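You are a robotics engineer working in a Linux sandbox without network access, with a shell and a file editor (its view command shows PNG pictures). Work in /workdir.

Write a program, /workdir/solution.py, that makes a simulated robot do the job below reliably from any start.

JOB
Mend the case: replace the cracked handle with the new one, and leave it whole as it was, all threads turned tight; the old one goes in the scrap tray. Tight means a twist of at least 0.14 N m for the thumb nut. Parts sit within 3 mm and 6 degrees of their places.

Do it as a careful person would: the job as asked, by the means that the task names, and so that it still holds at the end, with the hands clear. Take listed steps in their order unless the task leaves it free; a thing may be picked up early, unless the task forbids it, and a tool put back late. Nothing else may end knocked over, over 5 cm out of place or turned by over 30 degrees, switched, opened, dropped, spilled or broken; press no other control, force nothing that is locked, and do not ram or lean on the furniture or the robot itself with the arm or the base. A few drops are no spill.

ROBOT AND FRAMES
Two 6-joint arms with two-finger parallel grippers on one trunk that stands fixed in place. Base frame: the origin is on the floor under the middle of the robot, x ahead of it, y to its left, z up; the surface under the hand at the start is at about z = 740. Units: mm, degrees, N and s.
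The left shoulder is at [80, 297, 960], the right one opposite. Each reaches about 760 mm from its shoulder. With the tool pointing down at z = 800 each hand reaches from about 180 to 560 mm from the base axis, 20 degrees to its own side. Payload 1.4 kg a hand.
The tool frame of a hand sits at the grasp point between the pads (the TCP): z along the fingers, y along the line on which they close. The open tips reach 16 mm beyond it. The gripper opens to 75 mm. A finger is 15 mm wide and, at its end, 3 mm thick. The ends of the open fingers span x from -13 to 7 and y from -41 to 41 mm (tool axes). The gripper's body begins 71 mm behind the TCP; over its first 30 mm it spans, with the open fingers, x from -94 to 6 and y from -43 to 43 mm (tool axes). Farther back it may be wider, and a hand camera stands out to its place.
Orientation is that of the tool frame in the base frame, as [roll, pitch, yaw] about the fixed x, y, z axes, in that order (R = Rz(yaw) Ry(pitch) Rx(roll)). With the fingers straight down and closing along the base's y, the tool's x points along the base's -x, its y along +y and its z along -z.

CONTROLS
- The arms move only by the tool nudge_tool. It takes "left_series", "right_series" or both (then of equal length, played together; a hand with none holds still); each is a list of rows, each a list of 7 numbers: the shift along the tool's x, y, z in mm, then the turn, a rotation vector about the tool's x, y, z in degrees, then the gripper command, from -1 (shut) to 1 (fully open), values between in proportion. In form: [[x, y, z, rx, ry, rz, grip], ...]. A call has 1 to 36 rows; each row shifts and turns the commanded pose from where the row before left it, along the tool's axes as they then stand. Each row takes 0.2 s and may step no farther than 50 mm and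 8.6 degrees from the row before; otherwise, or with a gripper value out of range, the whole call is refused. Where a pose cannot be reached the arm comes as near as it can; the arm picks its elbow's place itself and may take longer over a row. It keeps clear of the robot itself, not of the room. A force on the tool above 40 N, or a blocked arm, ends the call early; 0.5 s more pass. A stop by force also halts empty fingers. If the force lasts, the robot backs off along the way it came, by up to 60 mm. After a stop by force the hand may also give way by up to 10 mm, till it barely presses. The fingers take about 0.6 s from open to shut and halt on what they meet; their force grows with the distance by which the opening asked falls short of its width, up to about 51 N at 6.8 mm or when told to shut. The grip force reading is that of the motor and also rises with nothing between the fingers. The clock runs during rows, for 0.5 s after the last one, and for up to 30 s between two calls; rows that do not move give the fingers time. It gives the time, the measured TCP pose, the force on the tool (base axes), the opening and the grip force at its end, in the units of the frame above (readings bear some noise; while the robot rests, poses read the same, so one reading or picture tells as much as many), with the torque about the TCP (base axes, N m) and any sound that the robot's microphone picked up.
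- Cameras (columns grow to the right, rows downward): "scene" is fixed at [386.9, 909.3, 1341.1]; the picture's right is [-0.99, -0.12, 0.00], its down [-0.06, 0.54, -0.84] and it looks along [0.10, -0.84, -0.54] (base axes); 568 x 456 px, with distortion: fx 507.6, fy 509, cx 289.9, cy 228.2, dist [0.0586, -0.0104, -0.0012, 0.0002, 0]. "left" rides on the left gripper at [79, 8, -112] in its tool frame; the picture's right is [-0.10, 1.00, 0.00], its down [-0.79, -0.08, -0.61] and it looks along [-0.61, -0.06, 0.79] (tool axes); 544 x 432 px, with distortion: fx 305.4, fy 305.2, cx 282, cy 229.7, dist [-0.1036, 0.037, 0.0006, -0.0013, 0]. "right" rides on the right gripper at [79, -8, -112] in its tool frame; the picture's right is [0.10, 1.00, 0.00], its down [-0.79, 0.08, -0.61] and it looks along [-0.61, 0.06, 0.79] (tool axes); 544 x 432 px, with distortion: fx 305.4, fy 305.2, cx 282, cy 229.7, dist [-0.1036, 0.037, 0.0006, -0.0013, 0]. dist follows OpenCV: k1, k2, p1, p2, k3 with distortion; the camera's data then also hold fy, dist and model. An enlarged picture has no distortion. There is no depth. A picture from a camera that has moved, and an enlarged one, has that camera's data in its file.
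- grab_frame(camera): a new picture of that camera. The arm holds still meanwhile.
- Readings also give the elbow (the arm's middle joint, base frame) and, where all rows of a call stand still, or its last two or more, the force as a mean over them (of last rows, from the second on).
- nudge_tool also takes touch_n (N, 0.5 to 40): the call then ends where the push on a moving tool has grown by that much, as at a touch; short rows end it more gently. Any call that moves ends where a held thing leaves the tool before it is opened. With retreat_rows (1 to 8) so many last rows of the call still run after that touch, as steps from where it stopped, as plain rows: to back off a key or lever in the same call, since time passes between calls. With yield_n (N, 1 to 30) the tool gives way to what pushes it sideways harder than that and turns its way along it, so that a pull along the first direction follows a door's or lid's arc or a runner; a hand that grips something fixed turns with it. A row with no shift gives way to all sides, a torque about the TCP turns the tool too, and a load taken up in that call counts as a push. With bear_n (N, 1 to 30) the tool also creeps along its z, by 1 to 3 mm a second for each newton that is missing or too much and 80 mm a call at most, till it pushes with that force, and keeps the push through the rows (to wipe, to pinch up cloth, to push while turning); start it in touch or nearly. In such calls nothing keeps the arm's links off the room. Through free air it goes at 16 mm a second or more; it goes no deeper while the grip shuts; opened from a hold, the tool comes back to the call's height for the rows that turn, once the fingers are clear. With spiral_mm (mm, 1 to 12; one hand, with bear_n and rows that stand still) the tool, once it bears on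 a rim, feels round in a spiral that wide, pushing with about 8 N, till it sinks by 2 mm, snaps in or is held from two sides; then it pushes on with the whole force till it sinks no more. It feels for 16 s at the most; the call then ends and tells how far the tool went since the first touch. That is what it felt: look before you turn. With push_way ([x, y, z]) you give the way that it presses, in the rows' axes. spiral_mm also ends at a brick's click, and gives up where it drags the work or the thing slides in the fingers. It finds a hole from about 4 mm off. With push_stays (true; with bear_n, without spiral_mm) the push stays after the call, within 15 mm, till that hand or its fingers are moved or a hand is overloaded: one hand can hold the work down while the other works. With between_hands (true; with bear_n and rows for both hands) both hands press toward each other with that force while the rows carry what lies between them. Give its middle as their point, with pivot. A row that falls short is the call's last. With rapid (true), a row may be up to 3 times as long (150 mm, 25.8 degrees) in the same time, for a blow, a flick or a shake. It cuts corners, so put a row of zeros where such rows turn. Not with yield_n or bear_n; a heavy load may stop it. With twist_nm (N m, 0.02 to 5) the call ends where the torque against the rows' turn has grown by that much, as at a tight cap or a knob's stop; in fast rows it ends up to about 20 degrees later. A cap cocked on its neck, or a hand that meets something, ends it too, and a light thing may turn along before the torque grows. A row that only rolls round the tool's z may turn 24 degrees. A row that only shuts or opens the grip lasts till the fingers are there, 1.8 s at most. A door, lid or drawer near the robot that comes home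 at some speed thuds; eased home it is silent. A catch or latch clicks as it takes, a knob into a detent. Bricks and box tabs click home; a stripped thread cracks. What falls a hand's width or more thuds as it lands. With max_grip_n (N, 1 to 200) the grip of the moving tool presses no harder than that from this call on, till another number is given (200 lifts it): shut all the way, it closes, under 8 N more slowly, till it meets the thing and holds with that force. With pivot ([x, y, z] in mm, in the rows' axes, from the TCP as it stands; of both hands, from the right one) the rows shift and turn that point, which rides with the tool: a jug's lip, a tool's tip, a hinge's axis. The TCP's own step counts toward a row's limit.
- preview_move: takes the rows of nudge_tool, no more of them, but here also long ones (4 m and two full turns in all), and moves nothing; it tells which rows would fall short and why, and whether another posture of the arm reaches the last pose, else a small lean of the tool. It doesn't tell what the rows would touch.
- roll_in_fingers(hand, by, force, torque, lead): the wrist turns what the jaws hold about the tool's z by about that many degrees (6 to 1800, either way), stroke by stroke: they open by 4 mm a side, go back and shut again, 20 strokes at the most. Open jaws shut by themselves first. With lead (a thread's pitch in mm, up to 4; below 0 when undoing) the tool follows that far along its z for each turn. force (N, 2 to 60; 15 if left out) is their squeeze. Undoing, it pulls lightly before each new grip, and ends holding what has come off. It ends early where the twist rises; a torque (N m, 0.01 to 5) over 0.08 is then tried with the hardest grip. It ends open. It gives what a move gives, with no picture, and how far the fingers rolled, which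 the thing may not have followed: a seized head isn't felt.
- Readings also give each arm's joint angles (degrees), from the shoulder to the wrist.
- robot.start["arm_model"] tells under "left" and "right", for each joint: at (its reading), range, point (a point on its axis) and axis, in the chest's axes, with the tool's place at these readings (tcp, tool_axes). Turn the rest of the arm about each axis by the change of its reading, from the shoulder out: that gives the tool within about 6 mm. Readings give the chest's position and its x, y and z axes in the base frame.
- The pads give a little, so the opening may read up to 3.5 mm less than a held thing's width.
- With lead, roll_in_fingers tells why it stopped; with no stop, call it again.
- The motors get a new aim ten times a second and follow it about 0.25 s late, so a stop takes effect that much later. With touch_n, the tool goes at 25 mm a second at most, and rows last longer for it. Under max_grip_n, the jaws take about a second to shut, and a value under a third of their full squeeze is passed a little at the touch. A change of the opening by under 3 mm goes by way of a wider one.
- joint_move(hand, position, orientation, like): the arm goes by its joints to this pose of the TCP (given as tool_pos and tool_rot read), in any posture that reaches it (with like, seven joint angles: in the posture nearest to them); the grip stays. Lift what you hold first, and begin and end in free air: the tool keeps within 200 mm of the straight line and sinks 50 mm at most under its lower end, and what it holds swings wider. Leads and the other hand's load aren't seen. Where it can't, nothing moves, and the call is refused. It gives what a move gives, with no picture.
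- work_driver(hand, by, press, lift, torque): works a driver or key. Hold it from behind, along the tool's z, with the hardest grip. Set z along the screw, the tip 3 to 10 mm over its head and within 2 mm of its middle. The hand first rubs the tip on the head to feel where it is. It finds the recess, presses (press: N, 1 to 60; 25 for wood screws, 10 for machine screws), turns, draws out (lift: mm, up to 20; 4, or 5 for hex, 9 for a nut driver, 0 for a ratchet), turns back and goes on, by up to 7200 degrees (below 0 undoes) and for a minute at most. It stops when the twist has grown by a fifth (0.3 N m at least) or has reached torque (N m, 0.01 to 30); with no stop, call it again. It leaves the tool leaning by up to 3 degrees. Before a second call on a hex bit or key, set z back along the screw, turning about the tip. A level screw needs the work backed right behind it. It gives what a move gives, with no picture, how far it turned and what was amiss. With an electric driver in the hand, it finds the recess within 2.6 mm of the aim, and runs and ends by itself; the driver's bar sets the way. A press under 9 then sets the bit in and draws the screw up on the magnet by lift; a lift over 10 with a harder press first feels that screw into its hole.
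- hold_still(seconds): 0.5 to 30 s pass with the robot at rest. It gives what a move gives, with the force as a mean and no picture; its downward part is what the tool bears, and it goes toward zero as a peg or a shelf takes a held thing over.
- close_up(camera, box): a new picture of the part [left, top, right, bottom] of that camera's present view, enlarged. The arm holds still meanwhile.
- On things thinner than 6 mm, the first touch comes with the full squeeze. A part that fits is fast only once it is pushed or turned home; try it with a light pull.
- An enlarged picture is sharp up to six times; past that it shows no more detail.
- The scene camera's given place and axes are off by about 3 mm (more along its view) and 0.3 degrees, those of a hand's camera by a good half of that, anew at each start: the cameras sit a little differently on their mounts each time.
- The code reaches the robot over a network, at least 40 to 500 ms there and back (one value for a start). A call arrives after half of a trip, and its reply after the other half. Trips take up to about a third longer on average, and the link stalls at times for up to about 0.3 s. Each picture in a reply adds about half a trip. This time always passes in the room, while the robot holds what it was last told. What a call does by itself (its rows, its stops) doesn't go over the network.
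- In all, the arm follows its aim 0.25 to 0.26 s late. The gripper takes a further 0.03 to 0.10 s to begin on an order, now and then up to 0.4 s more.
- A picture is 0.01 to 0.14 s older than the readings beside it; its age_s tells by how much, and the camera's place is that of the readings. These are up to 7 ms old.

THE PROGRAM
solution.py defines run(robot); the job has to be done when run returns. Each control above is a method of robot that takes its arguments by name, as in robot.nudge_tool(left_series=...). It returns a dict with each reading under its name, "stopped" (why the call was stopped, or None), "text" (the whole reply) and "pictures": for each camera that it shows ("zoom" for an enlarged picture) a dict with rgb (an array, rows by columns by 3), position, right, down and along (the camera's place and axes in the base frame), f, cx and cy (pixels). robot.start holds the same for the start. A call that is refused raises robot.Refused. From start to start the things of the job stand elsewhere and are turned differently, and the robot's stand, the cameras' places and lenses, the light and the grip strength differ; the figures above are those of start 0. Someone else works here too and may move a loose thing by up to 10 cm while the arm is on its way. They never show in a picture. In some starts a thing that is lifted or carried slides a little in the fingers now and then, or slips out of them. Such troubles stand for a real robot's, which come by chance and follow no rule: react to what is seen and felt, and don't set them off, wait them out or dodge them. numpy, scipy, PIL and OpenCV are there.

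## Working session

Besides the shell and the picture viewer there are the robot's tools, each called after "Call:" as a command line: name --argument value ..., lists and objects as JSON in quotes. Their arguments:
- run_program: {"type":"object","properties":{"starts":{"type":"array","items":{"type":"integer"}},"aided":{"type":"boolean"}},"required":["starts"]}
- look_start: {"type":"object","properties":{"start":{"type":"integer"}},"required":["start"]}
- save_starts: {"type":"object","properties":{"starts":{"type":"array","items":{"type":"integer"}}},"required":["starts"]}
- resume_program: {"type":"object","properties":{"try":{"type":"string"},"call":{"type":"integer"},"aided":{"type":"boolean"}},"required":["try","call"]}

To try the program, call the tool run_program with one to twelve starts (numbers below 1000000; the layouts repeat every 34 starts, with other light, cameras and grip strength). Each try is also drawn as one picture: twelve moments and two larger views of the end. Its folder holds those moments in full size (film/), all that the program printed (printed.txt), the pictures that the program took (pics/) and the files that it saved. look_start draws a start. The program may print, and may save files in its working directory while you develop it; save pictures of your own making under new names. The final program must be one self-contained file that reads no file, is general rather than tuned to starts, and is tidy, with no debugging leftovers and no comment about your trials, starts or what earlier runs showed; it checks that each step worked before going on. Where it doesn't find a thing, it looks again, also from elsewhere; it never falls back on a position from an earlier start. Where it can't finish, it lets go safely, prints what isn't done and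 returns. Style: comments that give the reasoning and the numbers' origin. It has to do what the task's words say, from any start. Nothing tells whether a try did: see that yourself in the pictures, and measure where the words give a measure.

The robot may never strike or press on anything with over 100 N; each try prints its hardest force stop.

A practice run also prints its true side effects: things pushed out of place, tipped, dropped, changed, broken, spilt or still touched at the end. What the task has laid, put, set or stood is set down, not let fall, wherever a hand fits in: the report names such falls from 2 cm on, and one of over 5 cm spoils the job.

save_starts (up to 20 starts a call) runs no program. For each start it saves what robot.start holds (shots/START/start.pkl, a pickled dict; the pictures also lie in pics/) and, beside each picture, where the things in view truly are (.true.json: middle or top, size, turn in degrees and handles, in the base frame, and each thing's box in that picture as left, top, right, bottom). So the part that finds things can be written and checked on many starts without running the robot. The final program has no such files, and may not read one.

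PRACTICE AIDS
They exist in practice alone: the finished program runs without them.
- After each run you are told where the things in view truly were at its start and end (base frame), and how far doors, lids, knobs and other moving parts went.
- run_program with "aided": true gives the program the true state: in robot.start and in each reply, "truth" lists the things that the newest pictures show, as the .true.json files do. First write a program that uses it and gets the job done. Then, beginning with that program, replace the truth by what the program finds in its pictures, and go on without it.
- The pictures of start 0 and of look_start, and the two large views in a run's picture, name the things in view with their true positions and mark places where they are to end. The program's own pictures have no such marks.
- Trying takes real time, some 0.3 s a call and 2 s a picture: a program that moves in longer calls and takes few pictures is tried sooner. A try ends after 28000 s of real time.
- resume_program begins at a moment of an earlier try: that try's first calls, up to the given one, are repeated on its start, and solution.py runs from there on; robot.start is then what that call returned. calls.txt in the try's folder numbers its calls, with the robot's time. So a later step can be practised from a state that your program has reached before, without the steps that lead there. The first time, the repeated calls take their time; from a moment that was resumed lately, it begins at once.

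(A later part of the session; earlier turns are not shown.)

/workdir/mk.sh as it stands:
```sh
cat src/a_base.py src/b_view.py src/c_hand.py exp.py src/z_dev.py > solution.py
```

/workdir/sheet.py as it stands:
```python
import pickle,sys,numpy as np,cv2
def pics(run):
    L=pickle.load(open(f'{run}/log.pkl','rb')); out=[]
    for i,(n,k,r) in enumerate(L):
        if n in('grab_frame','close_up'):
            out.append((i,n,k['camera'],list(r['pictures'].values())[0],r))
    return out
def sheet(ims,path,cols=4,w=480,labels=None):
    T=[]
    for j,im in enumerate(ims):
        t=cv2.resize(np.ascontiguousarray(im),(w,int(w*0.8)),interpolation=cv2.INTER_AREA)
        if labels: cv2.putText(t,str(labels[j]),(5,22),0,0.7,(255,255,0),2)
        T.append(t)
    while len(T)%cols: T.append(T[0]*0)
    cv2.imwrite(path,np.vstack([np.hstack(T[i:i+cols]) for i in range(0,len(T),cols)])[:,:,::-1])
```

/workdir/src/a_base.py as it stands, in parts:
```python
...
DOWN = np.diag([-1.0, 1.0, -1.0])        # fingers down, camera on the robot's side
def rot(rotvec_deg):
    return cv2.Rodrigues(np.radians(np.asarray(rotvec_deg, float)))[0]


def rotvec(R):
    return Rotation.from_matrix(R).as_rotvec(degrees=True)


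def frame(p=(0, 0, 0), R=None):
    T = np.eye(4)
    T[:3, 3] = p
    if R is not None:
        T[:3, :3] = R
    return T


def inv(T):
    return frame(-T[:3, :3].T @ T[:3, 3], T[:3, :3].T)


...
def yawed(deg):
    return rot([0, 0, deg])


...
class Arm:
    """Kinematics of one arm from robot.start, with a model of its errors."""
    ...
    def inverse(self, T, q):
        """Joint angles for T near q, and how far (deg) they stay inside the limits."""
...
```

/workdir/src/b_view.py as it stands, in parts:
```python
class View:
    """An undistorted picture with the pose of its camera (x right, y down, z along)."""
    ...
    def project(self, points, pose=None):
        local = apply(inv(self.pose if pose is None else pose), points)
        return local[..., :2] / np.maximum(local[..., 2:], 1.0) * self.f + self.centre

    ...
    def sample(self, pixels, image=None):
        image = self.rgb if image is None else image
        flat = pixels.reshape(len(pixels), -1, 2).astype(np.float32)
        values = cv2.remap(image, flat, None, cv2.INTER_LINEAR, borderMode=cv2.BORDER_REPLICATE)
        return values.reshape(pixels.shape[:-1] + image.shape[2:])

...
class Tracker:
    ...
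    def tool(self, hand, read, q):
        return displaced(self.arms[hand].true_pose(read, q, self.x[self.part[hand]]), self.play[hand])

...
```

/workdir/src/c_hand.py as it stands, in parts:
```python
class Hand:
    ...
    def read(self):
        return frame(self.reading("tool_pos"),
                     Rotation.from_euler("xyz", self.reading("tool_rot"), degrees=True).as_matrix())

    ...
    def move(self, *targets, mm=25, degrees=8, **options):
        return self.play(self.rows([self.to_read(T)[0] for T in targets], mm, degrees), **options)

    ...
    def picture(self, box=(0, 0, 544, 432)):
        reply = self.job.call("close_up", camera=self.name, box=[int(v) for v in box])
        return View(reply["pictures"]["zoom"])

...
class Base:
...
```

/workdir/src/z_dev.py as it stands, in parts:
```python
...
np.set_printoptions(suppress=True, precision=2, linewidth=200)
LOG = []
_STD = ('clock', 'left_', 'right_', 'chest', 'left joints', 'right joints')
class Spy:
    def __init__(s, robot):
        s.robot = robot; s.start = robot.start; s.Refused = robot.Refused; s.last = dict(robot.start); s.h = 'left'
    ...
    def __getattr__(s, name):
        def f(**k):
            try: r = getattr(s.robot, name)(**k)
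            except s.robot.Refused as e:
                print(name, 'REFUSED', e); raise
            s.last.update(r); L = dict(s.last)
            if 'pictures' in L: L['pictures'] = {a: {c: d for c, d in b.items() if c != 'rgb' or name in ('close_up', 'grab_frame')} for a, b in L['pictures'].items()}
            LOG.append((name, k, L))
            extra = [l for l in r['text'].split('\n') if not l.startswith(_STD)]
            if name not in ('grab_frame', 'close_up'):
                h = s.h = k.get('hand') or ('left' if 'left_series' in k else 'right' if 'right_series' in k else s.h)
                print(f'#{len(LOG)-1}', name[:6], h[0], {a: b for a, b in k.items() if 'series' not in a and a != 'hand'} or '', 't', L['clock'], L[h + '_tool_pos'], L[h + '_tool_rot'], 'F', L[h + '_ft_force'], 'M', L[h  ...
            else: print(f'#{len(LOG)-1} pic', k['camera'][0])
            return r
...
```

View /workdir/v/a.png

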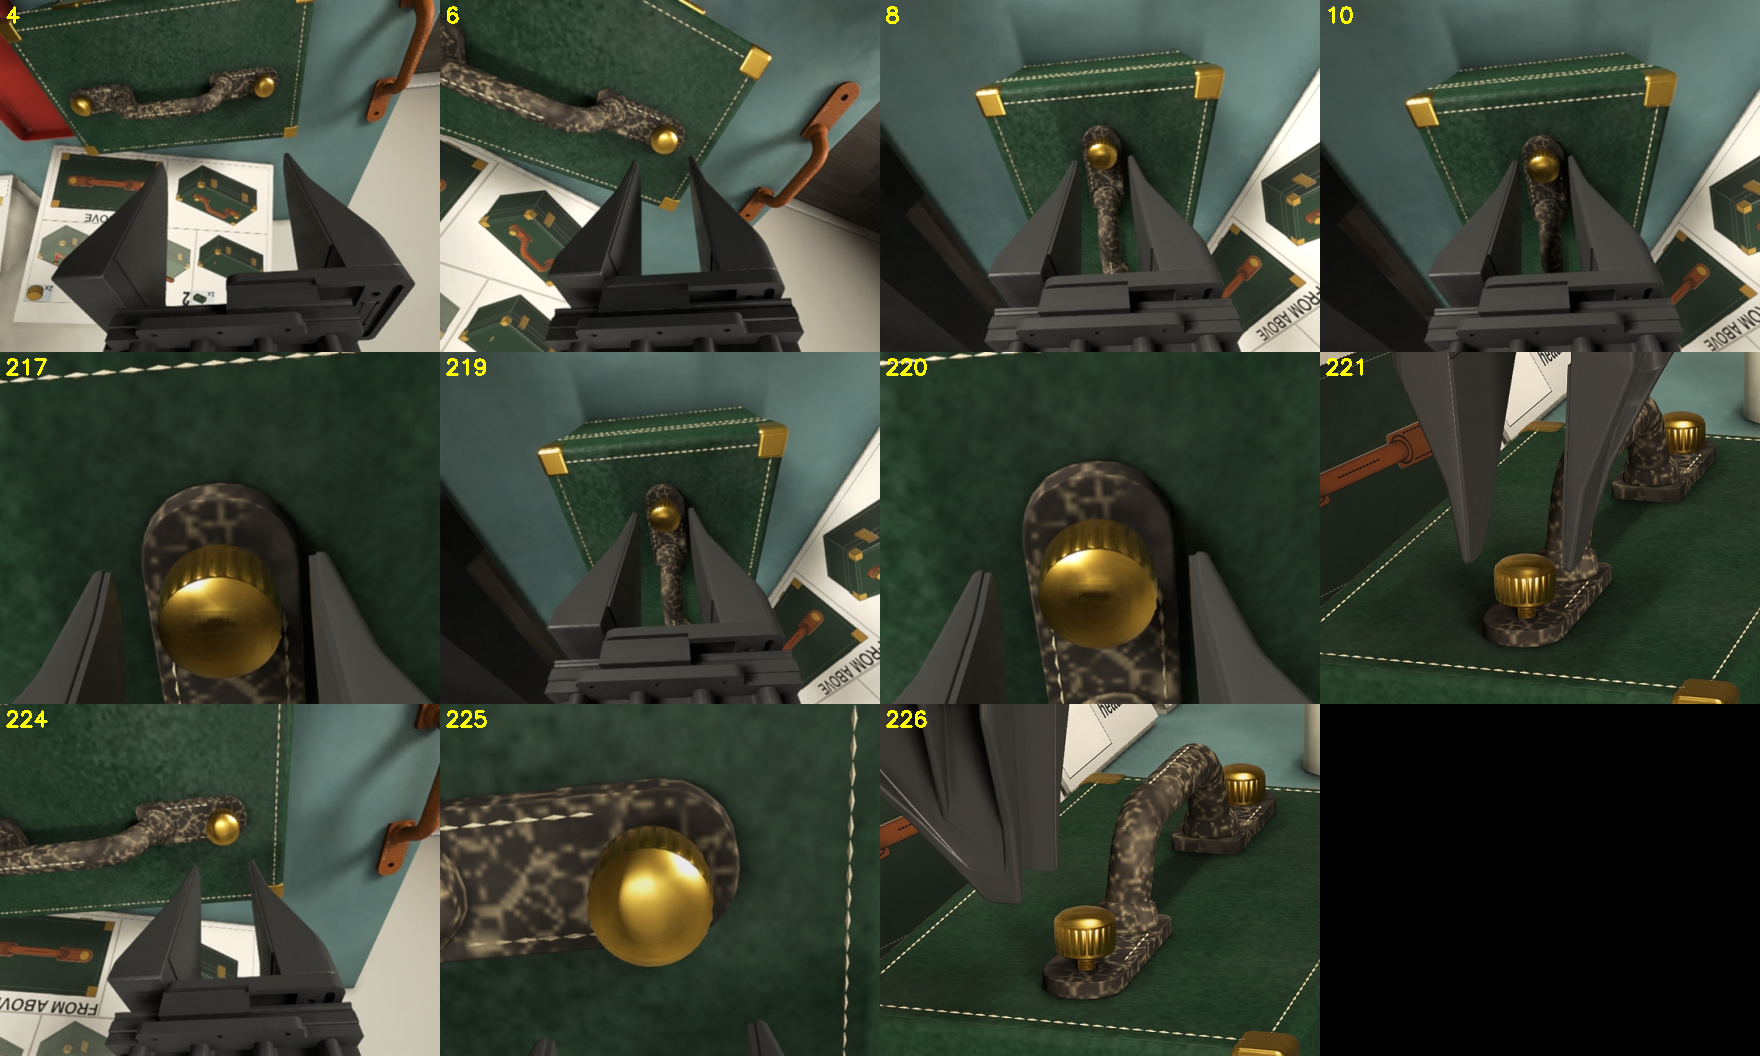

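```bash
cd /workdir && cat > t1.py <<'E'
import pickle,time
exec(open('src/a_base.py').read())
st=pickle.load(open('shots/0/start.pkl','rb'))
a=Arm(st,'left'); print(a.limits, a.at, a.points.round(1), a.axes.round(2), a.tool.round(2),sep='\n')
for tilt in (10,20,30):
  for z in (1000,1050,1100,1150):
    print(tilt,z,[(x,round(a.inverse(frame([x,100,z],rot([0,-tilt,0])@DOWN),a.at)[1])) for x in (250,300,350,400)])
t=time.time()
for i in range(50): a.inverse(frame([450,100,860],yawed(-60)@rot([0,-10,0])@DOWN),a.at)
print((time.time()-t)/50)
E
python t1.py; tail -c 1500 runs/008_start2/printed.txt | tr -s ' '; tail -5 runs/008_start2/calls.txt | cut -c1-200
```

```text
[[-148.  173.]
 [ -88.  118.]
 [   2.  175.]
 [ -88.   88.]
 [   2.  178.]
 [-118.  118.]]
[ 8.14  2.79 97.21 79.93 89.46  8.16]
[[  59.9  300.1  919.4]
 [  79.7  297.2  960.3]
 [  92.4  295.4 1224. ]
 [ 341.6  259.8 1240.6]
 [ 380.8  254.2 1166.6]
 [ 341.7  259.5 1131.3]]
[[ 0.    0.   -1.  ]
 [ 0.14  0.99  0.  ]
 [ 0.14  0.99  0.  ]
 [ 0.14  0.99  0.  ]
 [ 0.99 -0.14  0.  ]
 [ 0.    0.01  1.  ]]
[[-1.0000e+00 -0.0000e+00 -0.0000e+00  2.9770e+02]
 [-0.0000e+00  1.0000e+00 -1.0000e-02  2.5820e+02]
 [ 0.0000e+00 -1.0000e-02 -1.0000e+00  1.0003e+03]
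 [ 0.0000e+00  0.0000e+00  0.0000e+00  1.0000e+00]]
10 1000 [(250, 14), (300, 14), (350, 12), (400, 8)]
10 1050 [(250, 3), (300, 2), (350, 0), (400, -8)]
10 1100 [(250, -10), (300, -12), (350, -19), (400, -256)]
10 1150 [(250, -28), (300, -281), (350, -266), (400, -238)]
20 1000 [(250, 21), (300, 23), (350, 23), (400, 21)]
20 1050 [(250, 9), (300, 11), (350, 11), (400, 8)]
20 1100 [(250, -3), (300, -2), (350, -3), (400, -11)]
20 1150 [(250, -18), (300, -20), (350, -265), (400, -248)]
30 1000 [(250, 27), (300, 31), (350, 34), (400, 34)]
30 1050 [(250, 16), (300, 20), (350, 22), (400, 22)]
30 1100 [(250, 4), (300, 8), (350, 9), (400, 8)]
30 1150 [(250, -9), (300, -7), (350, -7), (400, -283)]
0.0008573770523071289
 
222 389.6 s nudge_tool
223 390.9 s nudge_tool
224 391.0 s close_up
225 391.2 s close_up
226 391.4 s close_up
```

```bash
cd /workdir && cat > exp.py <<'E'

import time,os
def run(robot):
    t0=time.time(); print('T0',time.strftime('%H:%M:%S'), os.getcwd(), os.path.exists('/workdir/runs/008_start2/log.pkl'))
    j=Base(robot); L,R=j.left,j.right
    R.move(frame([270,-250,1000],DOWN),mm=45)
    L.move(frame([335,90,1050],rot([0,-20,0])@DOWN),mm=45); L.picture(); L.picture((150,130,410,338))
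    L.move(frame([380,290,1000],rot([0,-10,0])@DOWN),mm=45); L.picture()
    L.move(frame([270,280,1000],DOWN),mm=45)
    R.move(frame([335,-60,1050],rot([0,-20,0])@DOWN),mm=45); R.picture(); R.picture((150,130,410,338))
    print('T1',time.strftime('%H:%M:%S'),time.time()-t0)
E
sed -i 's/^        pickle.dump(LOG, open(.log.pkl., .wb.)); print.*$/        pickle.dump(LOG, open("log.pkl", "wb"))/' src/z_dev.py
python - <<'E'
s=open('/workdir/src/z_dev.py').read()
s=s.replace("LOG = []\n","LOG = []\n_OUT = open('trace.txt', 'w')\ndef trace(*a): print(*a, file=_OUT, flush=True)\n")
s=s.replace("print(f'#","trace(f'#").replace("print(name, 'REFUSED'","trace(name, 'REFUSED'")
open('/workdir/src/z_dev.py','w').write(s)
E
sh mk.sh
```

```text
(no output)
```

Call:
run_program --starts '[0,1,3,7,8,9,12,14,15,24,28,30]'

```text
start 0: the program ran to its end; ended at 9 s after 10 calls; force stops 0; side effects: none; picture: runs/009_start0/film.png
truly, at the start (base frame, mm): handle middle [548.0, 412.0, 765.0], turned 152.0 degrees; thumb nut middle [515.0, 250.0, 853.0], turned -90.0 degrees; thumb nut middle [515.0, 50.0, 853.0], turned -90.0 degrees; cracked handle middle [515.0, 150.0, 865.0], turned -90.0 degrees; scrap tray top [465.0, -95.0, 744.0], turned -90.0 degrees; case middle [513.0, 150.0, 796.0], turned -90.0 degrees; scrap tray middle [465.0, -95.0, 755.0], turned -90.0 degrees; leather ring middle [405.0, -290.0, 746.0], turned -90.0 degrees; leather ring middle [485.0, -290.0, 746.0], turned -90.0 degrees; rubber end cap middle [390.0, -375.0, 759.0], turned -90.0 degrees; plug stand middle [390.0, -375.0, 748.0], turned -90.0 degrees
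truly, at the end (base frame, mm): handle middle [548.0, 412.0, 765.0], turned 152.0 degrees; thumb nut middle [515.0, 250.0, 853.0], turned -90.0 degrees; thumb nut middle [515.0, 50.0, 853.0], turned -90.0 degrees; cracked handle middle [515.0, 150.0, 865.0], turned -90.0 degrees; scrap tray top [465.0, -95.0, 744.0], turned -90.0 degrees; scrap tray middle [465.0, -95.0, 755.0], turned -90.0 degrees; case middle [513.0, 150.0, 796.0], turned -90.0 degrees; leather ring middle [405.0, -290.0, 746.0], turned -90.0 degrees; leather ring middle [485.0, -290.0, 746.0], turned -90.0 degrees; rubber end cap middle [390.0, -375.0, 759.0], turned -90.0 degrees; plug stand middle [390.0, -375.0, 748.0], turned -90.0 degrees; steel washer middle [565.0, -282.0, 744.0], turned -90.0 degrees
T0 20:03:20 /workdir/runs/009_start0 True
T1 20:03:27 7.582190990447998

start 1: the program ran to its end; ended at 11 s after 10 calls; force stops 0; side effects: none; picture: runs/009_start1/film.png
truly, at the start (base frame, mm): handle middle [385.0, 408.0, 765.0], turned -11.0 degrees; thumb nut middle [415.0, 250.0, 853.0], turned -90.0 degrees; thumb nut middle [415.0, 50.0, 853.0], turned -90.0 degrees; cracked handle middle [415.0, 150.0, 865.0], turned -90.0 degrees; scrap tray top [365.0, -95.0, 744.0], turned -90.0 degrees; case middle [413.0, 150.0, 796.0], turned -90.0 degrees; scrap tray middle [365.0, -95.0, 755.0], turned -90.0 degrees; leather ring middle [305.0, -290.0, 746.0], turned -90.0 degrees; leather ring middle [385.0, -290.0, 746.0], turned -90.0 degrees; steel washer middle [465.0, -282.0, 744.0], turned -90.0 degrees; rubber end cap middle [290.0, -375.0, 759.0], turned -90.0 degrees; plug stand middle [290.0, -375.0, 748.0], turned -90.0 degrees; leather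 ring middle [370.0, -365.0, 746.0], turned -90.0 degrees; leaflet middle [706.0, 179.0, 873.0], turned -84.0 degrees
truly, at the end (base frame, mm): handle middle [385.0, 408.0, 765.0], turned -11.0 degrees; thumb nut middle [415.0, 250.0, 853.0], turned -90.0 degrees; thumb nut middle [415.0, 50.0, 853.0], turned -90.0 degrees; cracked handle middle [415.0, 150.0, 865.0], turned -90.0 degrees; scrap tray top [365.0, -95.0, 744.0], turned -90.0 degrees; case middle [413.0, 150.0, 796.0], turned -90.0 degrees; scrap tray middle [365.0, -95.0, 755.0], turned -90.0 degrees; leather ring middle [305.0, -290.0, 746.0], turned -90.0 degrees; leather ring middle [385.0, -290.0, 746.0], turned -90.0 degrees; steel washer middle [465.0, -282.0, 744.0], turned -90.0 degrees; rubber end cap middle [290.0, -375.0, 759.0], turned -90.0 degrees; leather ring middle [370.0, -365.0, 746.0], turned -90.0 degrees; maul head middle [460.0, -365.0, 770.0], turned -90.0 degrees; plug stand middle [290.0, -375.0, 748.0], turned -90.0 degrees
T0 20:03:20 /workdir/runs/009_start1 True
T1 20:03:29 8.87658953666687

start 3: the program ran to its end; ended at 8 s after 10 calls; force stops 0; side effects: none; picture: runs/009_start3/film.png
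truly, at the start (base frame, mm): handle middle [391.0, 186.0, 765.0], turned -173.0 degrees; thumb nut middle [465.0, 100.0, 853.0], turned -90.0 degrees; thumb nut middle [465.0, -100.0, 853.0], turned -90.0 degrees; cracked handle middle [465.0, 0.0, 865.0], turned -90.0 degrees; scrap tray top [415.0, -245.0, 744.0], turned -90.0 degrees; case middle [463.0, 0.0, 796.0], turned -90.0 degrees; scrap tray middle [415.0, -245.0, 755.0], turned -90.0 degrees; leather ring middle [355.0, -440.0, 746.0], turned -90.0 degrees; leather ring middle [435.0, -440.0, 746.0], turned -90.0 degrees
truly, at the end (base frame, mm): handle middle [391.0, 186.0, 765.0], turned -173.0 degrees; thumb nut middle [465.0, 100.0, 853.0], turned -90.0 degrees; thumb nut middle [465.0, -100.0, 853.0], turned -90.0 degrees; cracked handle middle [465.0, 0.0, 865.0], turned -90.0 degrees; scrap tray top [415.0, -245.0, 744.0], turned -90.0 degrees; case middle [463.0, 0.0, 796.0], turned -90.0 degrees; scrap tray middle [415.0, -245.0, 755.0], turned -90.0 degrees
T0 20:03:42 /workdir/runs/009_start3 True
T1 20:03:52 9.382591009140015

start 7: the program ran to its end; ended at 11 s after 10 calls; force stops 0; side effects: none; picture: runs/009_start7/film.png
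truly, at the start (base frame, mm): handle middle [438.0, 227.0, 765.0], turned -16.0 degrees; thumb nut middle [415.0, 50.0, 853.0], turned -90.0 degrees; thumb nut middle [415.0, -150.0, 853.0], turned -90.0 degrees; cracked handle middle [415.0, -50.0, 865.0], turned -90.0 degrees; scrap tray top [365.0, -295.0, 744.0], turned -90.0 degrees; case middle [414.0, -50.0, 796.0], turned -90.0 degrees; scrap tray middle [365.0, -295.0, 755.0], turned -90.0 degrees; leather ring middle [305.0, -490.0, 746.0], turned -90.0 degrees; leather ring middle [385.0, -490.0, 746.0], turned -90.0 degrees; steel washer middle [465.0, -482.0, 744.0], turned -90.0 degrees
truly, at the end (base frame, mm): handle middle [438.0, 227.0, 765.0], turned -16.0 degrees; thumb nut middle [415.0, 50.0, 853.0], turned -90.0 degrees; thumb nut middle [415.0, -150.0, 853.0], turned -90.0 degrees; cracked handle middle [415.0, -50.0, 865.0], turned -90.0 degrees; scrap tray top [365.0, -295.0, 744.0], turned -90.0 degrees; case middle [414.0, -50.0, 796.0], turned -90.0 degrees; scrap tray middle [365.0, -295.0, 755.0], turned -90.0 degrees; leaflet middle [687.0, -40.0, 873.0], turned -91.0 degrees
T0 20:03:42 /workdir/runs/009_start7 True
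T1 20:03:54 11.994296789169312

start 8: the program ran to its end; ended at 10 s after 10 calls; force stops 0; side effects: none; picture: runs/009_start8/film.png
truly, at the start (base frame, mm): handle middle [452.0, 229.0, 765.0], turned -164.0 degrees; thumb nut middle [465.0, 50.0, 853.0], turned -90.0 degrees; thumb nut middle [465.0, -150.0, 853.0], turned -90.0 degrees; cracked handle middle [465.0, -50.0, 865.0], turned -90.0 degrees; scrap tray top [415.0, -295.0, 744.0], turned -90.0 degrees; case middle [464.0, -50.0, 796.0], turned -90.0 degrees; scrap tray middle [415.0, -295.0, 755.0], turned -90.0 degrees; leather ring middle [355.0, -490.0, 746.0], turned -90.0 degrees; leather ring middle [435.0, -490.0, 746.0], turned -90.0 degrees
truly, at the end (base frame, mm): handle middle [452.0, 229.0, 765.0], turned -164.0 degrees; thumb nut middle [465.0, 50.0, 853.0], turned -90.0 degrees; thumb nut middle [465.0, -150.0, 853.0], turned -90.0 degrees; cracked handle middle [465.0, -50.0, 865.0], turned -90.0 degrees; scrap tray top [415.0, -295.0, 744.0], turned -90.0 degrees; case middle [464.0, -50.0, 796.0], turned -90.0 degrees; scrap tray middle [415.0, -295.0, 755.0], turned -90.0 degrees
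T0 20:02:50 /workdir/runs/009_start8 True
T1 20:03:03 12.562455892562866

start 9: the program ran to its end; ended at 8 s after 10 calls; force stops 0; side effects: none; picture: runs/009_start9/film.png
truly, at the start (base frame, mm): handle middle [319.0, 311.0, 765.0], turned 157.0 degrees; thumb nut middle [415.0, 150.0, 853.0], turned -90.0 degrees; thumb nut middle [415.0, -50.0, 853.0], turned -90.0 degrees; cracked handle middle [415.0, 50.0, 865.0], turned -90.0 degrees; scrap tray top [365.0, -195.0, 744.0], turned -90.0 degrees; case middle [413.0, 50.0, 796.0], turned -90.0 degrees; scrap tray middle [365.0, -195.0, 755.0], turned -90.0 degrees; leaflet middle [650.0, -12.0, 873.0], turned -94.0 degrees; leather ring middle [305.0, -390.0, 746.0], turned -90.0 degrees; leather ring middle [385.0, -390.0, 746.0], turned -90.0 degrees
truly, at the end (base frame, mm): handle middle [319.0, 311.0, 765.0], turned 157.0 degrees; thumb nut middle [415.0, 150.0, 853.0], turned -90.0 degrees; thumb nut middle [415.0, -50.0, 853.0], turned -90.0 degrees; cracked handle middle [415.0, 50.0, 865.0], turned -90.0 degrees; scrap tray top [365.0, -195.0, 744.0], turned -90.0 degrees; case middle [413.0, 50.0, 796.0], turned -90.0 degrees; scrap tray middle [365.0, -195.0, 755.0], turned -90.0 degrees; leaflet middle [650.0, -12.0, 873.0], turned -94.0 degrees; leather ring middle [305.0, -390.0, 746.0], turned -90.0 degrees
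T0 20:03:42 /workdir/runs/009_start9 True
T1 20:03:51 9.700899839401245

start 12: the program ran to its end; ended at 8 s after 10 calls; force stops 0; side effects: none; picture: runs/009_start12/film.png
truly, at the start (base frame, mm): handle middle [516.0, 292.0, 765.0], turned -8.0 degrees; thumb nut middle [515.0, 150.0, 853.0], turned -90.0 degrees; thumb nut middle [515.0, -50.0, 853.0], turned -90.0 degrees; cracked handle middle [515.0, 50.0, 865.0], turned -90.0 degrees; scrap tray top [465.0, -195.0, 744.0], turned -90.0 degrees; scrap tray middle [465.0, -195.0, 755.0], turned -90.0 degrees; case middle [513.0, 50.0, 796.0], turned -90.0 degrees; leather ring middle [405.0, -390.0, 746.0], turned -90.0 degrees; leather ring middle [485.0, -390.0, 746.0], turned -90.0 degrees; rubber end cap middle [390.0, -475.0, 759.0], turned -90.0 degrees; plug stand middle [390.0, -475.0, 748.0], turned -90.0 degrees; steel washer middle [565.0, -382.0, 744.0], turned -90.0 degrees
truly, at the end (base frame, mm): handle middle [516.0, 292.0, 765.0], turned -8.0 degrees; thumb nut middle [515.0, 150.0, 853.0], turned -90.0 degrees; thumb nut middle [515.0, -50.0, 853.0], turned -90.0 degrees; cracked handle middle [515.0, 50.0, 865.0], turned -90.0 degrees; scrap tray top [465.0, -195.0, 744.0], turned -90.0 degrees; case middle [513.0, 50.0, 796.0], turned -90.0 degrees; scrap tray middle [465.0, -195.0, 755.0], turned -90.0 degrees
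T0 20:02:50 /workdir/runs/009_start12 True
T1 20:03:03 12.372313022613525

start 14: the program ran to its end; ended at 9 s after 10 calls; force stops 0; side effects: none; picture: runs/009_start14/film.png
truly, at the start (base frame, mm): handle middle [517.0, 345.0, 765.0], turned 139.0 degrees; thumb nut middle [515.0, 200.0, 853.0], turned -90.0 degrees; thumb nut middle [515.0, 0.0, 853.0], turned -90.0 degrees; cracked handle middle [515.0, 100.0, 865.0], turned -90.0 degrees; scrap tray top [465.0, -145.0, 744.0], turned -90.0 degrees; scrap tray middle [465.0, -145.0, 755.0], turned -90.0 degrees; case middle [513.0, 100.0, 796.0], turned -90.0 degrees; leather ring middle [405.0, -340.0, 746.0], turned -90.0 degrees; leather ring middle [485.0, -340.0, 746.0], turned -90.0 degrees
truly, at the end (base frame, mm): handle middle [517.0, 345.0, 765.0], turned 139.0 degrees; thumb nut middle [515.0, 200.0, 853.0], turned -90.0 degrees; thumb nut middle [515.0, 0.0, 853.0], turned -90.0 degrees; cracked handle middle [515.0, 100.0, 865.0], turned -90.0 degrees; scrap tray top [465.0, -145.0, 744.0], turned -90.0 degrees; scrap tray middle [465.0, -145.0, 755.0], turned -90.0 degrees; case middle [513.0, 100.0, 796.0], turned -90.0 degrees; leather ring middle [405.0, -340.0, 746.0], turned -90.0 degrees; leather ring middle [485.0, -340.0, 746.0], turned -90.0 degrees
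T0 20:02:50 /workdir/runs/009_start14 True
T1 20:03:04 14.160914897918701

start 15: the program ran to its end; ended at 10 s after 10 calls; force stops 0; side effects: none; picture: runs/009_start15/film.png
truly, at the start (base frame, mm): handle middle [304.0, 194.0, 765.0], turned -11.0 degrees; thumb nut middle [415.0, 100.0, 853.0], turned -90.0 degrees; thumb nut middle [415.0, -100.0, 853.0], turned -90.0 degrees; cracked handle middle [415.0, 0.0, 865.0], turned -90.0 degrees; scrap tray top [365.0, -245.0, 744.0], turned -90.0 degrees; case middle [413.0, 0.0, 796.0], turned -90.0 degrees; scrap tray middle [365.0, -245.0, 755.0], turned -90.0 degrees; leather ring middle [305.0, -440.0, 746.0], turned -90.0 degrees; leather ring middle [385.0, -440.0, 746.0], turned -90.0 degrees; leaflet middle [673.0, 29.0, 873.0], turned -84.0 degrees; steel washer middle [465.0, -432.0, 744.0], turned -90.0 degrees
truly, at the end (base frame, mm): handle middle [304.0, 194.0, 765.0], turned -11.0 degrees; thumb nut middle [415.0, 100.0, 853.0], turned -90.0 degrees; thumb nut middle [415.0, -100.0, 853.0], turned -90.0 degrees; cracked handle middle [415.0, 0.0, 865.0], turned -90.0 degrees; scrap tray top [365.0, -245.0, 744.0], turned -90.0 degrees; case middle [413.0, 0.0, 796.0], turned -90.0 degrees; scrap tray middle [365.0, -245.0, 755.0], turned -90.0 degrees; leaflet middle [673.0, 29.0, 873.0], turned -84.0 degrees
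T0 20:03:20 /workdir/runs/009_start15 True
T1 20:03:28 8.253288745880127

start 24: the program ran to its end; ended at 12 s after 10 calls; force stops 0; side effects: none; picture: runs/009_start24/film.png
truly, at the start (base frame, mm): handle middle [296.0, 197.0, 765.0], turned 165.0 degrees; thumb nut middle [415.0, 50.0, 853.0], turned -90.0 degrees; thumb nut middle [415.0, -150.0, 853.0], turned -90.0 degrees; cracked handle middle [415.0, -50.0, 865.0], turned -90.0 degrees; scrap tray top [365.0, -295.0, 744.0], turned -90.0 degrees; case middle [414.0, -50.0, 796.0], turned -90.0 degrees; scrap tray middle [365.0, -295.0, 755.0], turned -90.0 degrees; leather ring middle [305.0, -490.0, 746.0], turned -90.0 degrees; leather ring middle [385.0, -490.0, 746.0], turned -90.0 degrees; leaflet middle [665.0, -7.0, 873.0], turned -96.0 degrees; steel washer middle [465.0, -482.0, 744.0], turned -90.0 degrees
truly, at the end (base frame, mm): handle middle [296.0, 197.0, 765.0], turned 165.0 degrees; thumb nut middle [415.0, 50.0, 853.0], turned -90.0 degrees; thumb nut middle [415.0, -150.0, 853.0], turned -90.0 degrees; cracked handle middle [415.0, -50.0, 865.0], turned -90.0 degrees; scrap tray top [365.0, -295.0, 744.0], turned -90.0 degrees; case middle [414.0, -50.0, 796.0], turned -90.0 degrees; scrap tray middle [365.0, -295.0, 755.0], turned -90.0 degrees; leaflet middle [665.0, -7.0, 873.0], turned -96.0 degrees
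T0 20:02:50 /workdir/runs/009_start24 True
T1 20:03:05 14.920363903045654

start 28: the program ran to its end; ended at 8 s after 10 calls; force stops 0; side effects: none; picture: runs/009_start28/film.png
truly, at the start (base frame, mm): handle middle [446.0, 429.0, 765.0], turned -5.0 degrees; thumb nut middle [465.0, 250.0, 853.0], turned -90.0 degrees; thumb nut middle [465.0, 50.0, 853.0], turned -90.0 degrees; cracked handle middle [465.0, 150.0, 865.0], turned -90.0 degrees; scrap tray top [415.0, -95.0, 744.0], turned -90.0 degrees; case middle [463.0, 150.0, 796.0], turned -90.0 degrees; scrap tray middle [415.0, -95.0, 755.0], turned -90.0 degrees; leather ring middle [355.0, -290.0, 746.0], turned -90.0 degrees; leather ring middle [435.0, -290.0, 746.0], turned -90.0 degrees; rubber end cap middle [340.0, -375.0, 759.0], turned -90.0 degrees; plug stand middle [340.0, -375.0, 748.0], turned -90.0 degrees; steel washer middle [515.0, -282.0, 744.0], turned -90.0 degrees; leather ring middle [420.0, -365.0, 746.0], turned -90.0 degrees
truly, at the end (base frame, mm): handle middle [446.0, 429.0, 765.0], turned -5.0 degrees; thumb nut middle [465.0, 250.0, 853.0], turned -90.0 degrees; thumb nut middle [465.0, 50.0, 853.0], turned -90.0 degrees; cracked handle middle [465.0, 150.0, 865.0], turned -90.0 degrees; scrap tray top [415.0, -95.0, 744.0], turned -90.0 degrees; case middle [463.0, 150.0, 796.0], turned -90.0 degrees; scrap tray middle [415.0, -95.0, 755.0], turned -90.0 degrees; leather ring middle [355.0, -290.0, 746.0], turned -90.0 degrees; leather ring middle [435.0, -290.0, 746.0], turned -90.0 degrees; steel washer middle [515.0, -282.0, 744.0], turned -90.0 degrees; rubber end cap middle [340.0, -375.0, 759.0], turned -90.0 degrees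; plug stand middle [340.0, -375.0, 748.0], turned -90.0 degrees; leather ring middle [420.0, -365.0, 746.0], turned -90.0 degrees
T0 20:03:43 /workdir/runs/009_start28 True
T1 20:03:53 10.385280132293701

start 30: the program ran to its end; ended at 9 s after 10 calls; force stops 0; side effects: none; picture: runs/009_start30/film.png
truly, at the start (base frame, mm): handle middle [348.0, 170.0, 765.0], turned 158.0 degrees; thumb nut middle [415.0, 50.0, 853.0], turned -90.0 degrees; thumb nut middle [415.0, -150.0, 853.0], turned -90.0 degrees; cracked handle middle [415.0, -50.0, 865.0], turned -90.0 degrees; scrap tray top [365.0, -295.0, 744.0], turned -90.0 degrees; scrap tray middle [365.0, -295.0, 755.0], turned -90.0 degrees; case middle [413.0, -50.0, 796.0], turned -90.0 degrees; leather ring middle [305.0, -490.0, 746.0], turned -90.0 degrees; leather ring middle [385.0, -490.0, 746.0], turned -90.0 degrees; steel washer middle [465.0, -482.0, 744.0], turned -90.0 degrees; leather ring middle [370.0, -565.0, 746.0], turned -90.0 degrees; maul head middle [460.0, -565.0, 770.0], turned -90.0 degrees; leaflet middle [694.0, -71.0, 873.0], turned -97.0 degrees
truly, at the end (base frame, mm): handle middle [348.0, 170.0, 765.0], turned 158.0 degrees; thumb nut middle [415.0, 50.0, 853.0], turned -90.0 degrees; thumb nut middle [415.0, -150.0, 853.0], turned -90.0 degrees; cracked handle middle [415.0, -50.0, 865.0], turned -90.0 degrees; scrap tray top [365.0, -295.0, 744.0], turned -90.0 degrees; case middle [413.0, -50.0, 796.0], turned -90.0 degrees; scrap tray middle [365.0, -295.0, 755.0], turned -90.0 degrees; leaflet middle [694.0, -71.0, 873.0], turned -97.0 degrees
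T0 20:03:20 /workdir/runs/009_start30 True
T1 20:03:28 8.038328170776367
```

```bash
cd /workdir && python -c "
from sheet import *
S=[0,1,3,7,8,9,12,14,15,24,28,30]
P={s:pics(f'runs/009_start{s}') for s in S}
sheet([P[s][k][3]['rgb'] for s in S[:6] for k in (0,2,3)]+[P[s][k][3]['rgb'] for s in S[6:8] for k in (0,2,3)],'v/a.png',cols=6,w=330,labels=[s for s in S[:8] for k in range(3)])
sheet([P[s][k][3]['rgb'] for s in S[:4] for k in (1,4)],'v/b.png',cols=4,w=480,labels=[s for s in S[:4] for k in range(2)])
"
```

```text
(no output)
```

View /workdir/v/a.png

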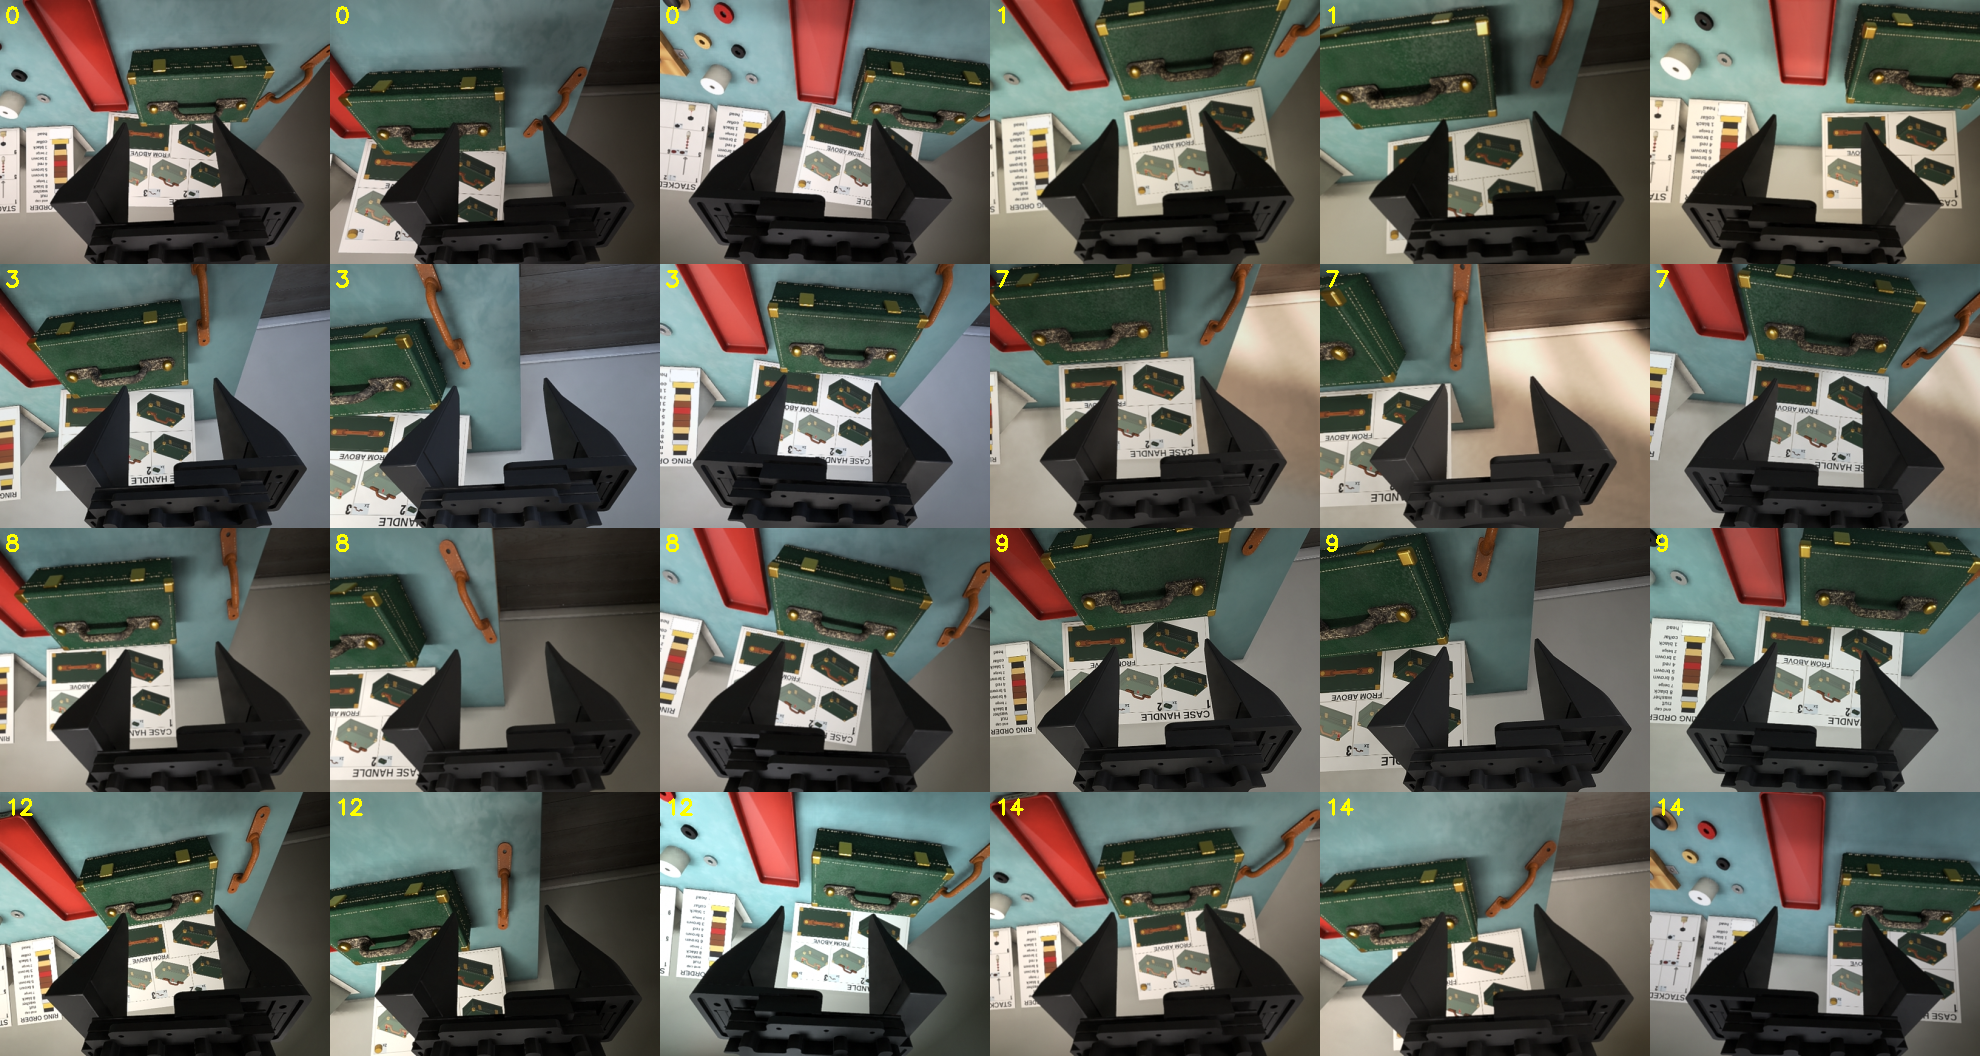

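View /workdir/v/b.png

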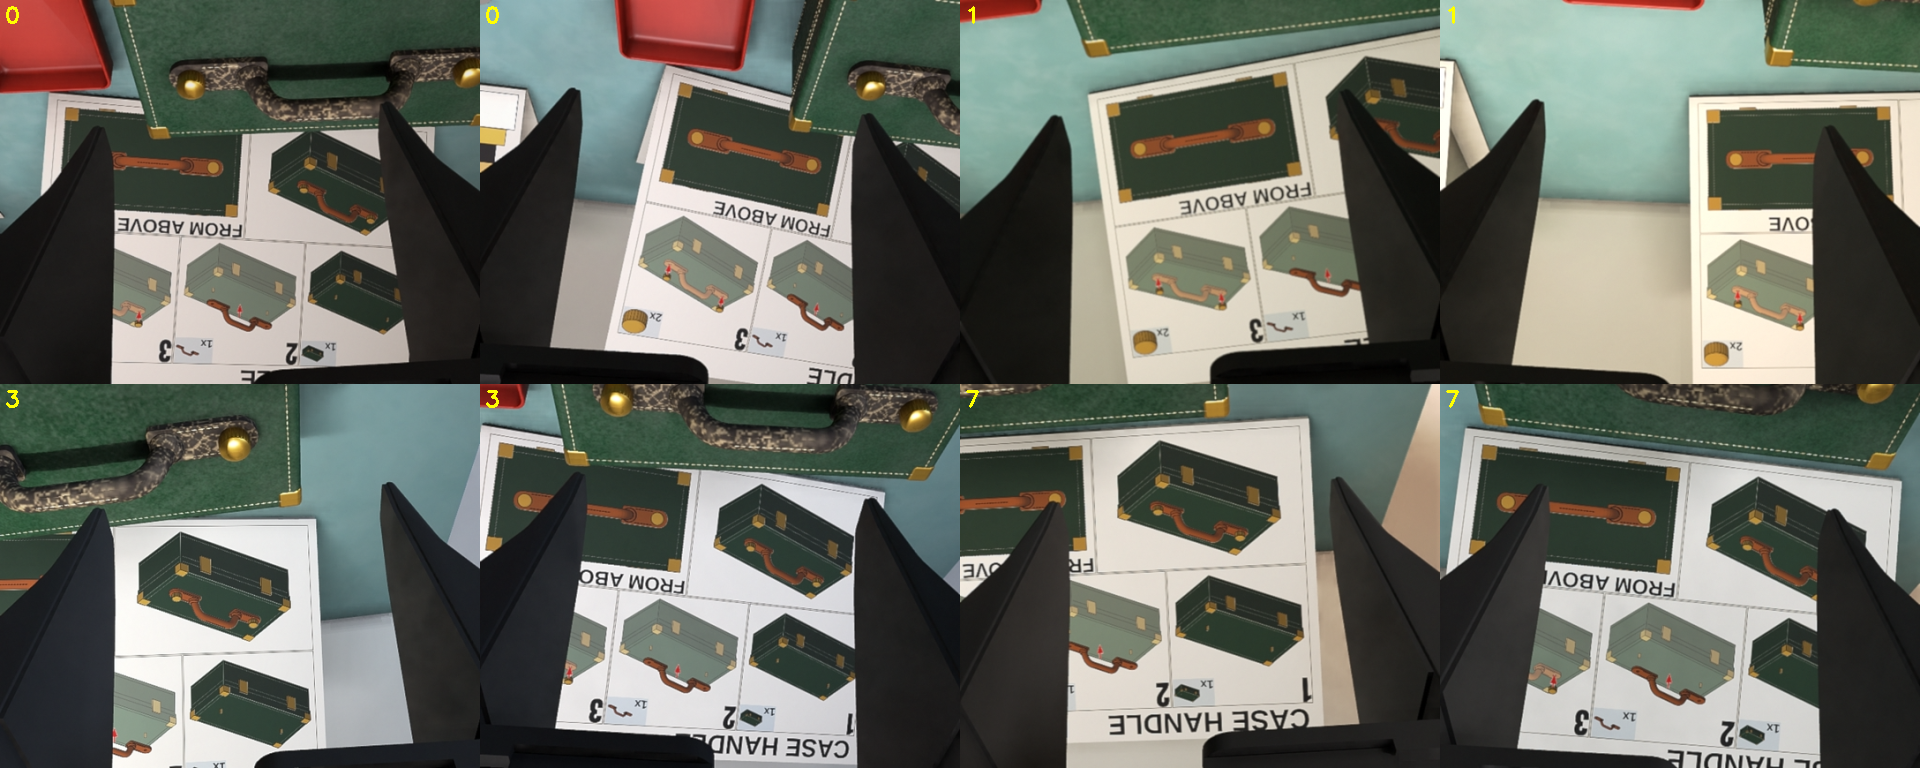

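```bash
cd /workdir && cat > t2.py <<'E'
# measure the fingers' silhouette in the tool frame
from sheet import *
from scipy.optimize import least_squares
exec(open('src/a_base.py').read()); exec(open('src/b_view.py').read())
np.set_printoptions(suppress=True,precision=2,linewidth=200)
S=[0,1,3,7,8,9,12,14,15,24,28,30]
D=[]
def readpose(r,h): return frame(r[h+'_tool_pos'],Rotation.from_euler('xyz',r[h+'_tool_rot'],degrees=True).as_matrix())
for s in S:
    P=pics(f'runs/009_start{s}')
    for k in (1,4):
        i,n,h,p,r=P[k]; v=View(p); cam=inv(readpose(r,h))@v.read
        D.append((s,h,v,cam,r[h+'_finger_gap']))
        print(s,h,cam[:3,3],rotvec(cam[:3,:3]),r[h+'_finger_gap'],v.f,v.centre,v.rgb.shape)
pickle.dump(D,open('fing.pkl','wb'))
# rectify onto the pad planes and the front plane
rows=[]
for s,h,v,cam,g in [D[j] for j in (2,3,4,5)]:
    row=[]
    for sg in (1,-1):
        X,Z=np.meshgrid(np.arange(-30,15,0.125),np.arange(22,-30,-0.125))
        row.append(v.sample(v.project(np.stack([X,X*0+sg*37.5,Z],-1),cam)))
    rows.append(np.hstack(row))
im=np.vstack([np.hstack(rows[:2]),np.hstack(rows[2:])])
cv2.imwrite('v/a.png',(255*(im/255)**0.5)[:,:,::-1])
E
python t2.py
```

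```text
0 left [  79.22    8.71 -111.56] [-28.45 -31.48  91.74] 75.1 619.4 [275.7 208.5] (435, 544, 3)
0 right [  78.6    -7.61 -112.47] [-30.63 -27.76  81.11] 74.7 619.4 [275.7 208.5] (435, 544, 3)
1 left [  80.14    9.31 -111.45] [-28.45 -31.41  91.79] 75.0 619.4 [275.7 208.5] (435, 544, 3)
1 right [  78.62   -7.72 -112.48] [-30.72 -27.71  81.19] 74.9 619.4 [275.7 208.5] (435, 544, 3)
3 left [  78.53    7.01 -111.42] [-28.51 -31.24  91.66] 74.9 619.4 [275.7 208.5] (435, 544, 3)
3 right [  79.91   -8.11 -111.59] [-30.62 -27.53  81.07] 75.0 619.4 [275.7 208.5] (435, 544, 3)
7 left [  80.13    8.21 -111.88] [-28.31 -31.46  91.79] 75.3 619.4 [275.7 208.5] (435, 544, 3)
7 right [  78.12   -6.92 -112.34] [-30.5  -27.71  81.21] 75.2 619.4 [275.7 208.5] (435, 544, 3)
8 left [  79.06    8.69 -111.46] [-28.52 -31.37  91.74] 75.0 619.4 [275.7 208.5] (435, 544, 3)
8 right [  78.31   -7.71 -112.39] [-30.7  -27.65  81.12] 75.2 619.4 [275.7 208.5] (435, 544, 3)
9 left [  79.22    7.31 -111.01] [-28.36 -31.39  91.74] 75.0 619.4 [275.7 208.5] (435, 544, 3)
9 right [  79.43   -7.72 -111.95] [-30.46 -27.74  81.03] 75.1 619.4 [275.7 208.5] (435, 544, 3)
12 left [  79.44    6.51 -111.52] [-28.42 -31.39  91.79] 75.1 619.4 [275.7 208.5] (435, 544, 3)
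12 right [  79.81   -7.82 -112.66] [-30.58 -27.7   81.08] 75.2 619.4 [275.7 208.5] (435, 544, 3)
14 left [  79.96    7.13 -111.74] [-28.34 -31.43  91.7 ] 74.9 619.4 [275.7 208.5] (435, 544, 3)
14 right [  79.11   -7.11 -112.7 ] [-30.56 -27.77  81.09] 75.0 619.4 [275.7 208.5] (435, 544, 3)
15 left [  79.9     7.2  -111.78] [-28.28 -31.48  91.77] 75.2 619.4 [275.7 208.5] (435, 544, 3)
15 right [  79.3    -7.91 -112.41] [-30.65 -27.76  81.07] 74.9 619.4 [275.7 208.5] (435, 544, 3)
24 left [  78.22    7.7  -111.28] [-28.44 -31.44  91.65] 75.1 619.4 [275.7 208.5] (435, 544, 3)
24 right [  78.72   -8.11 -113.43] [-30.45 -27.71  81.13] 75.1 619.4 [275.7 208.5] (435, 544, 3)
28 left [  79.14    8.52 -111.44] [-28.53 -31.36  91.81] 75.1 619.4 [275.7 208.5] (435, 544, 3)
28 right [  78.68   -7.62 -112.21] [-30.69 -27.69  81.19] 75.3 619.4 [275.7 208.5] (435, 544, 3)
30 left [  80.27    8.33 -111.45] [-28.37 -31.59  91.67] 75.1 619.4 [275.7 208.5] (435, 544, 3)
30 right [  78.58   -7.41 -112.17] [-30.57 -27.81  81.06] 75.0 619.4 [275.7 208.5] (435, 544, 3)[ WARN:0@0.742] global loadsave.cpp:1063 imwrite_ Unsupported depth image for selected encoder is fallbacked to CV_8U.
```

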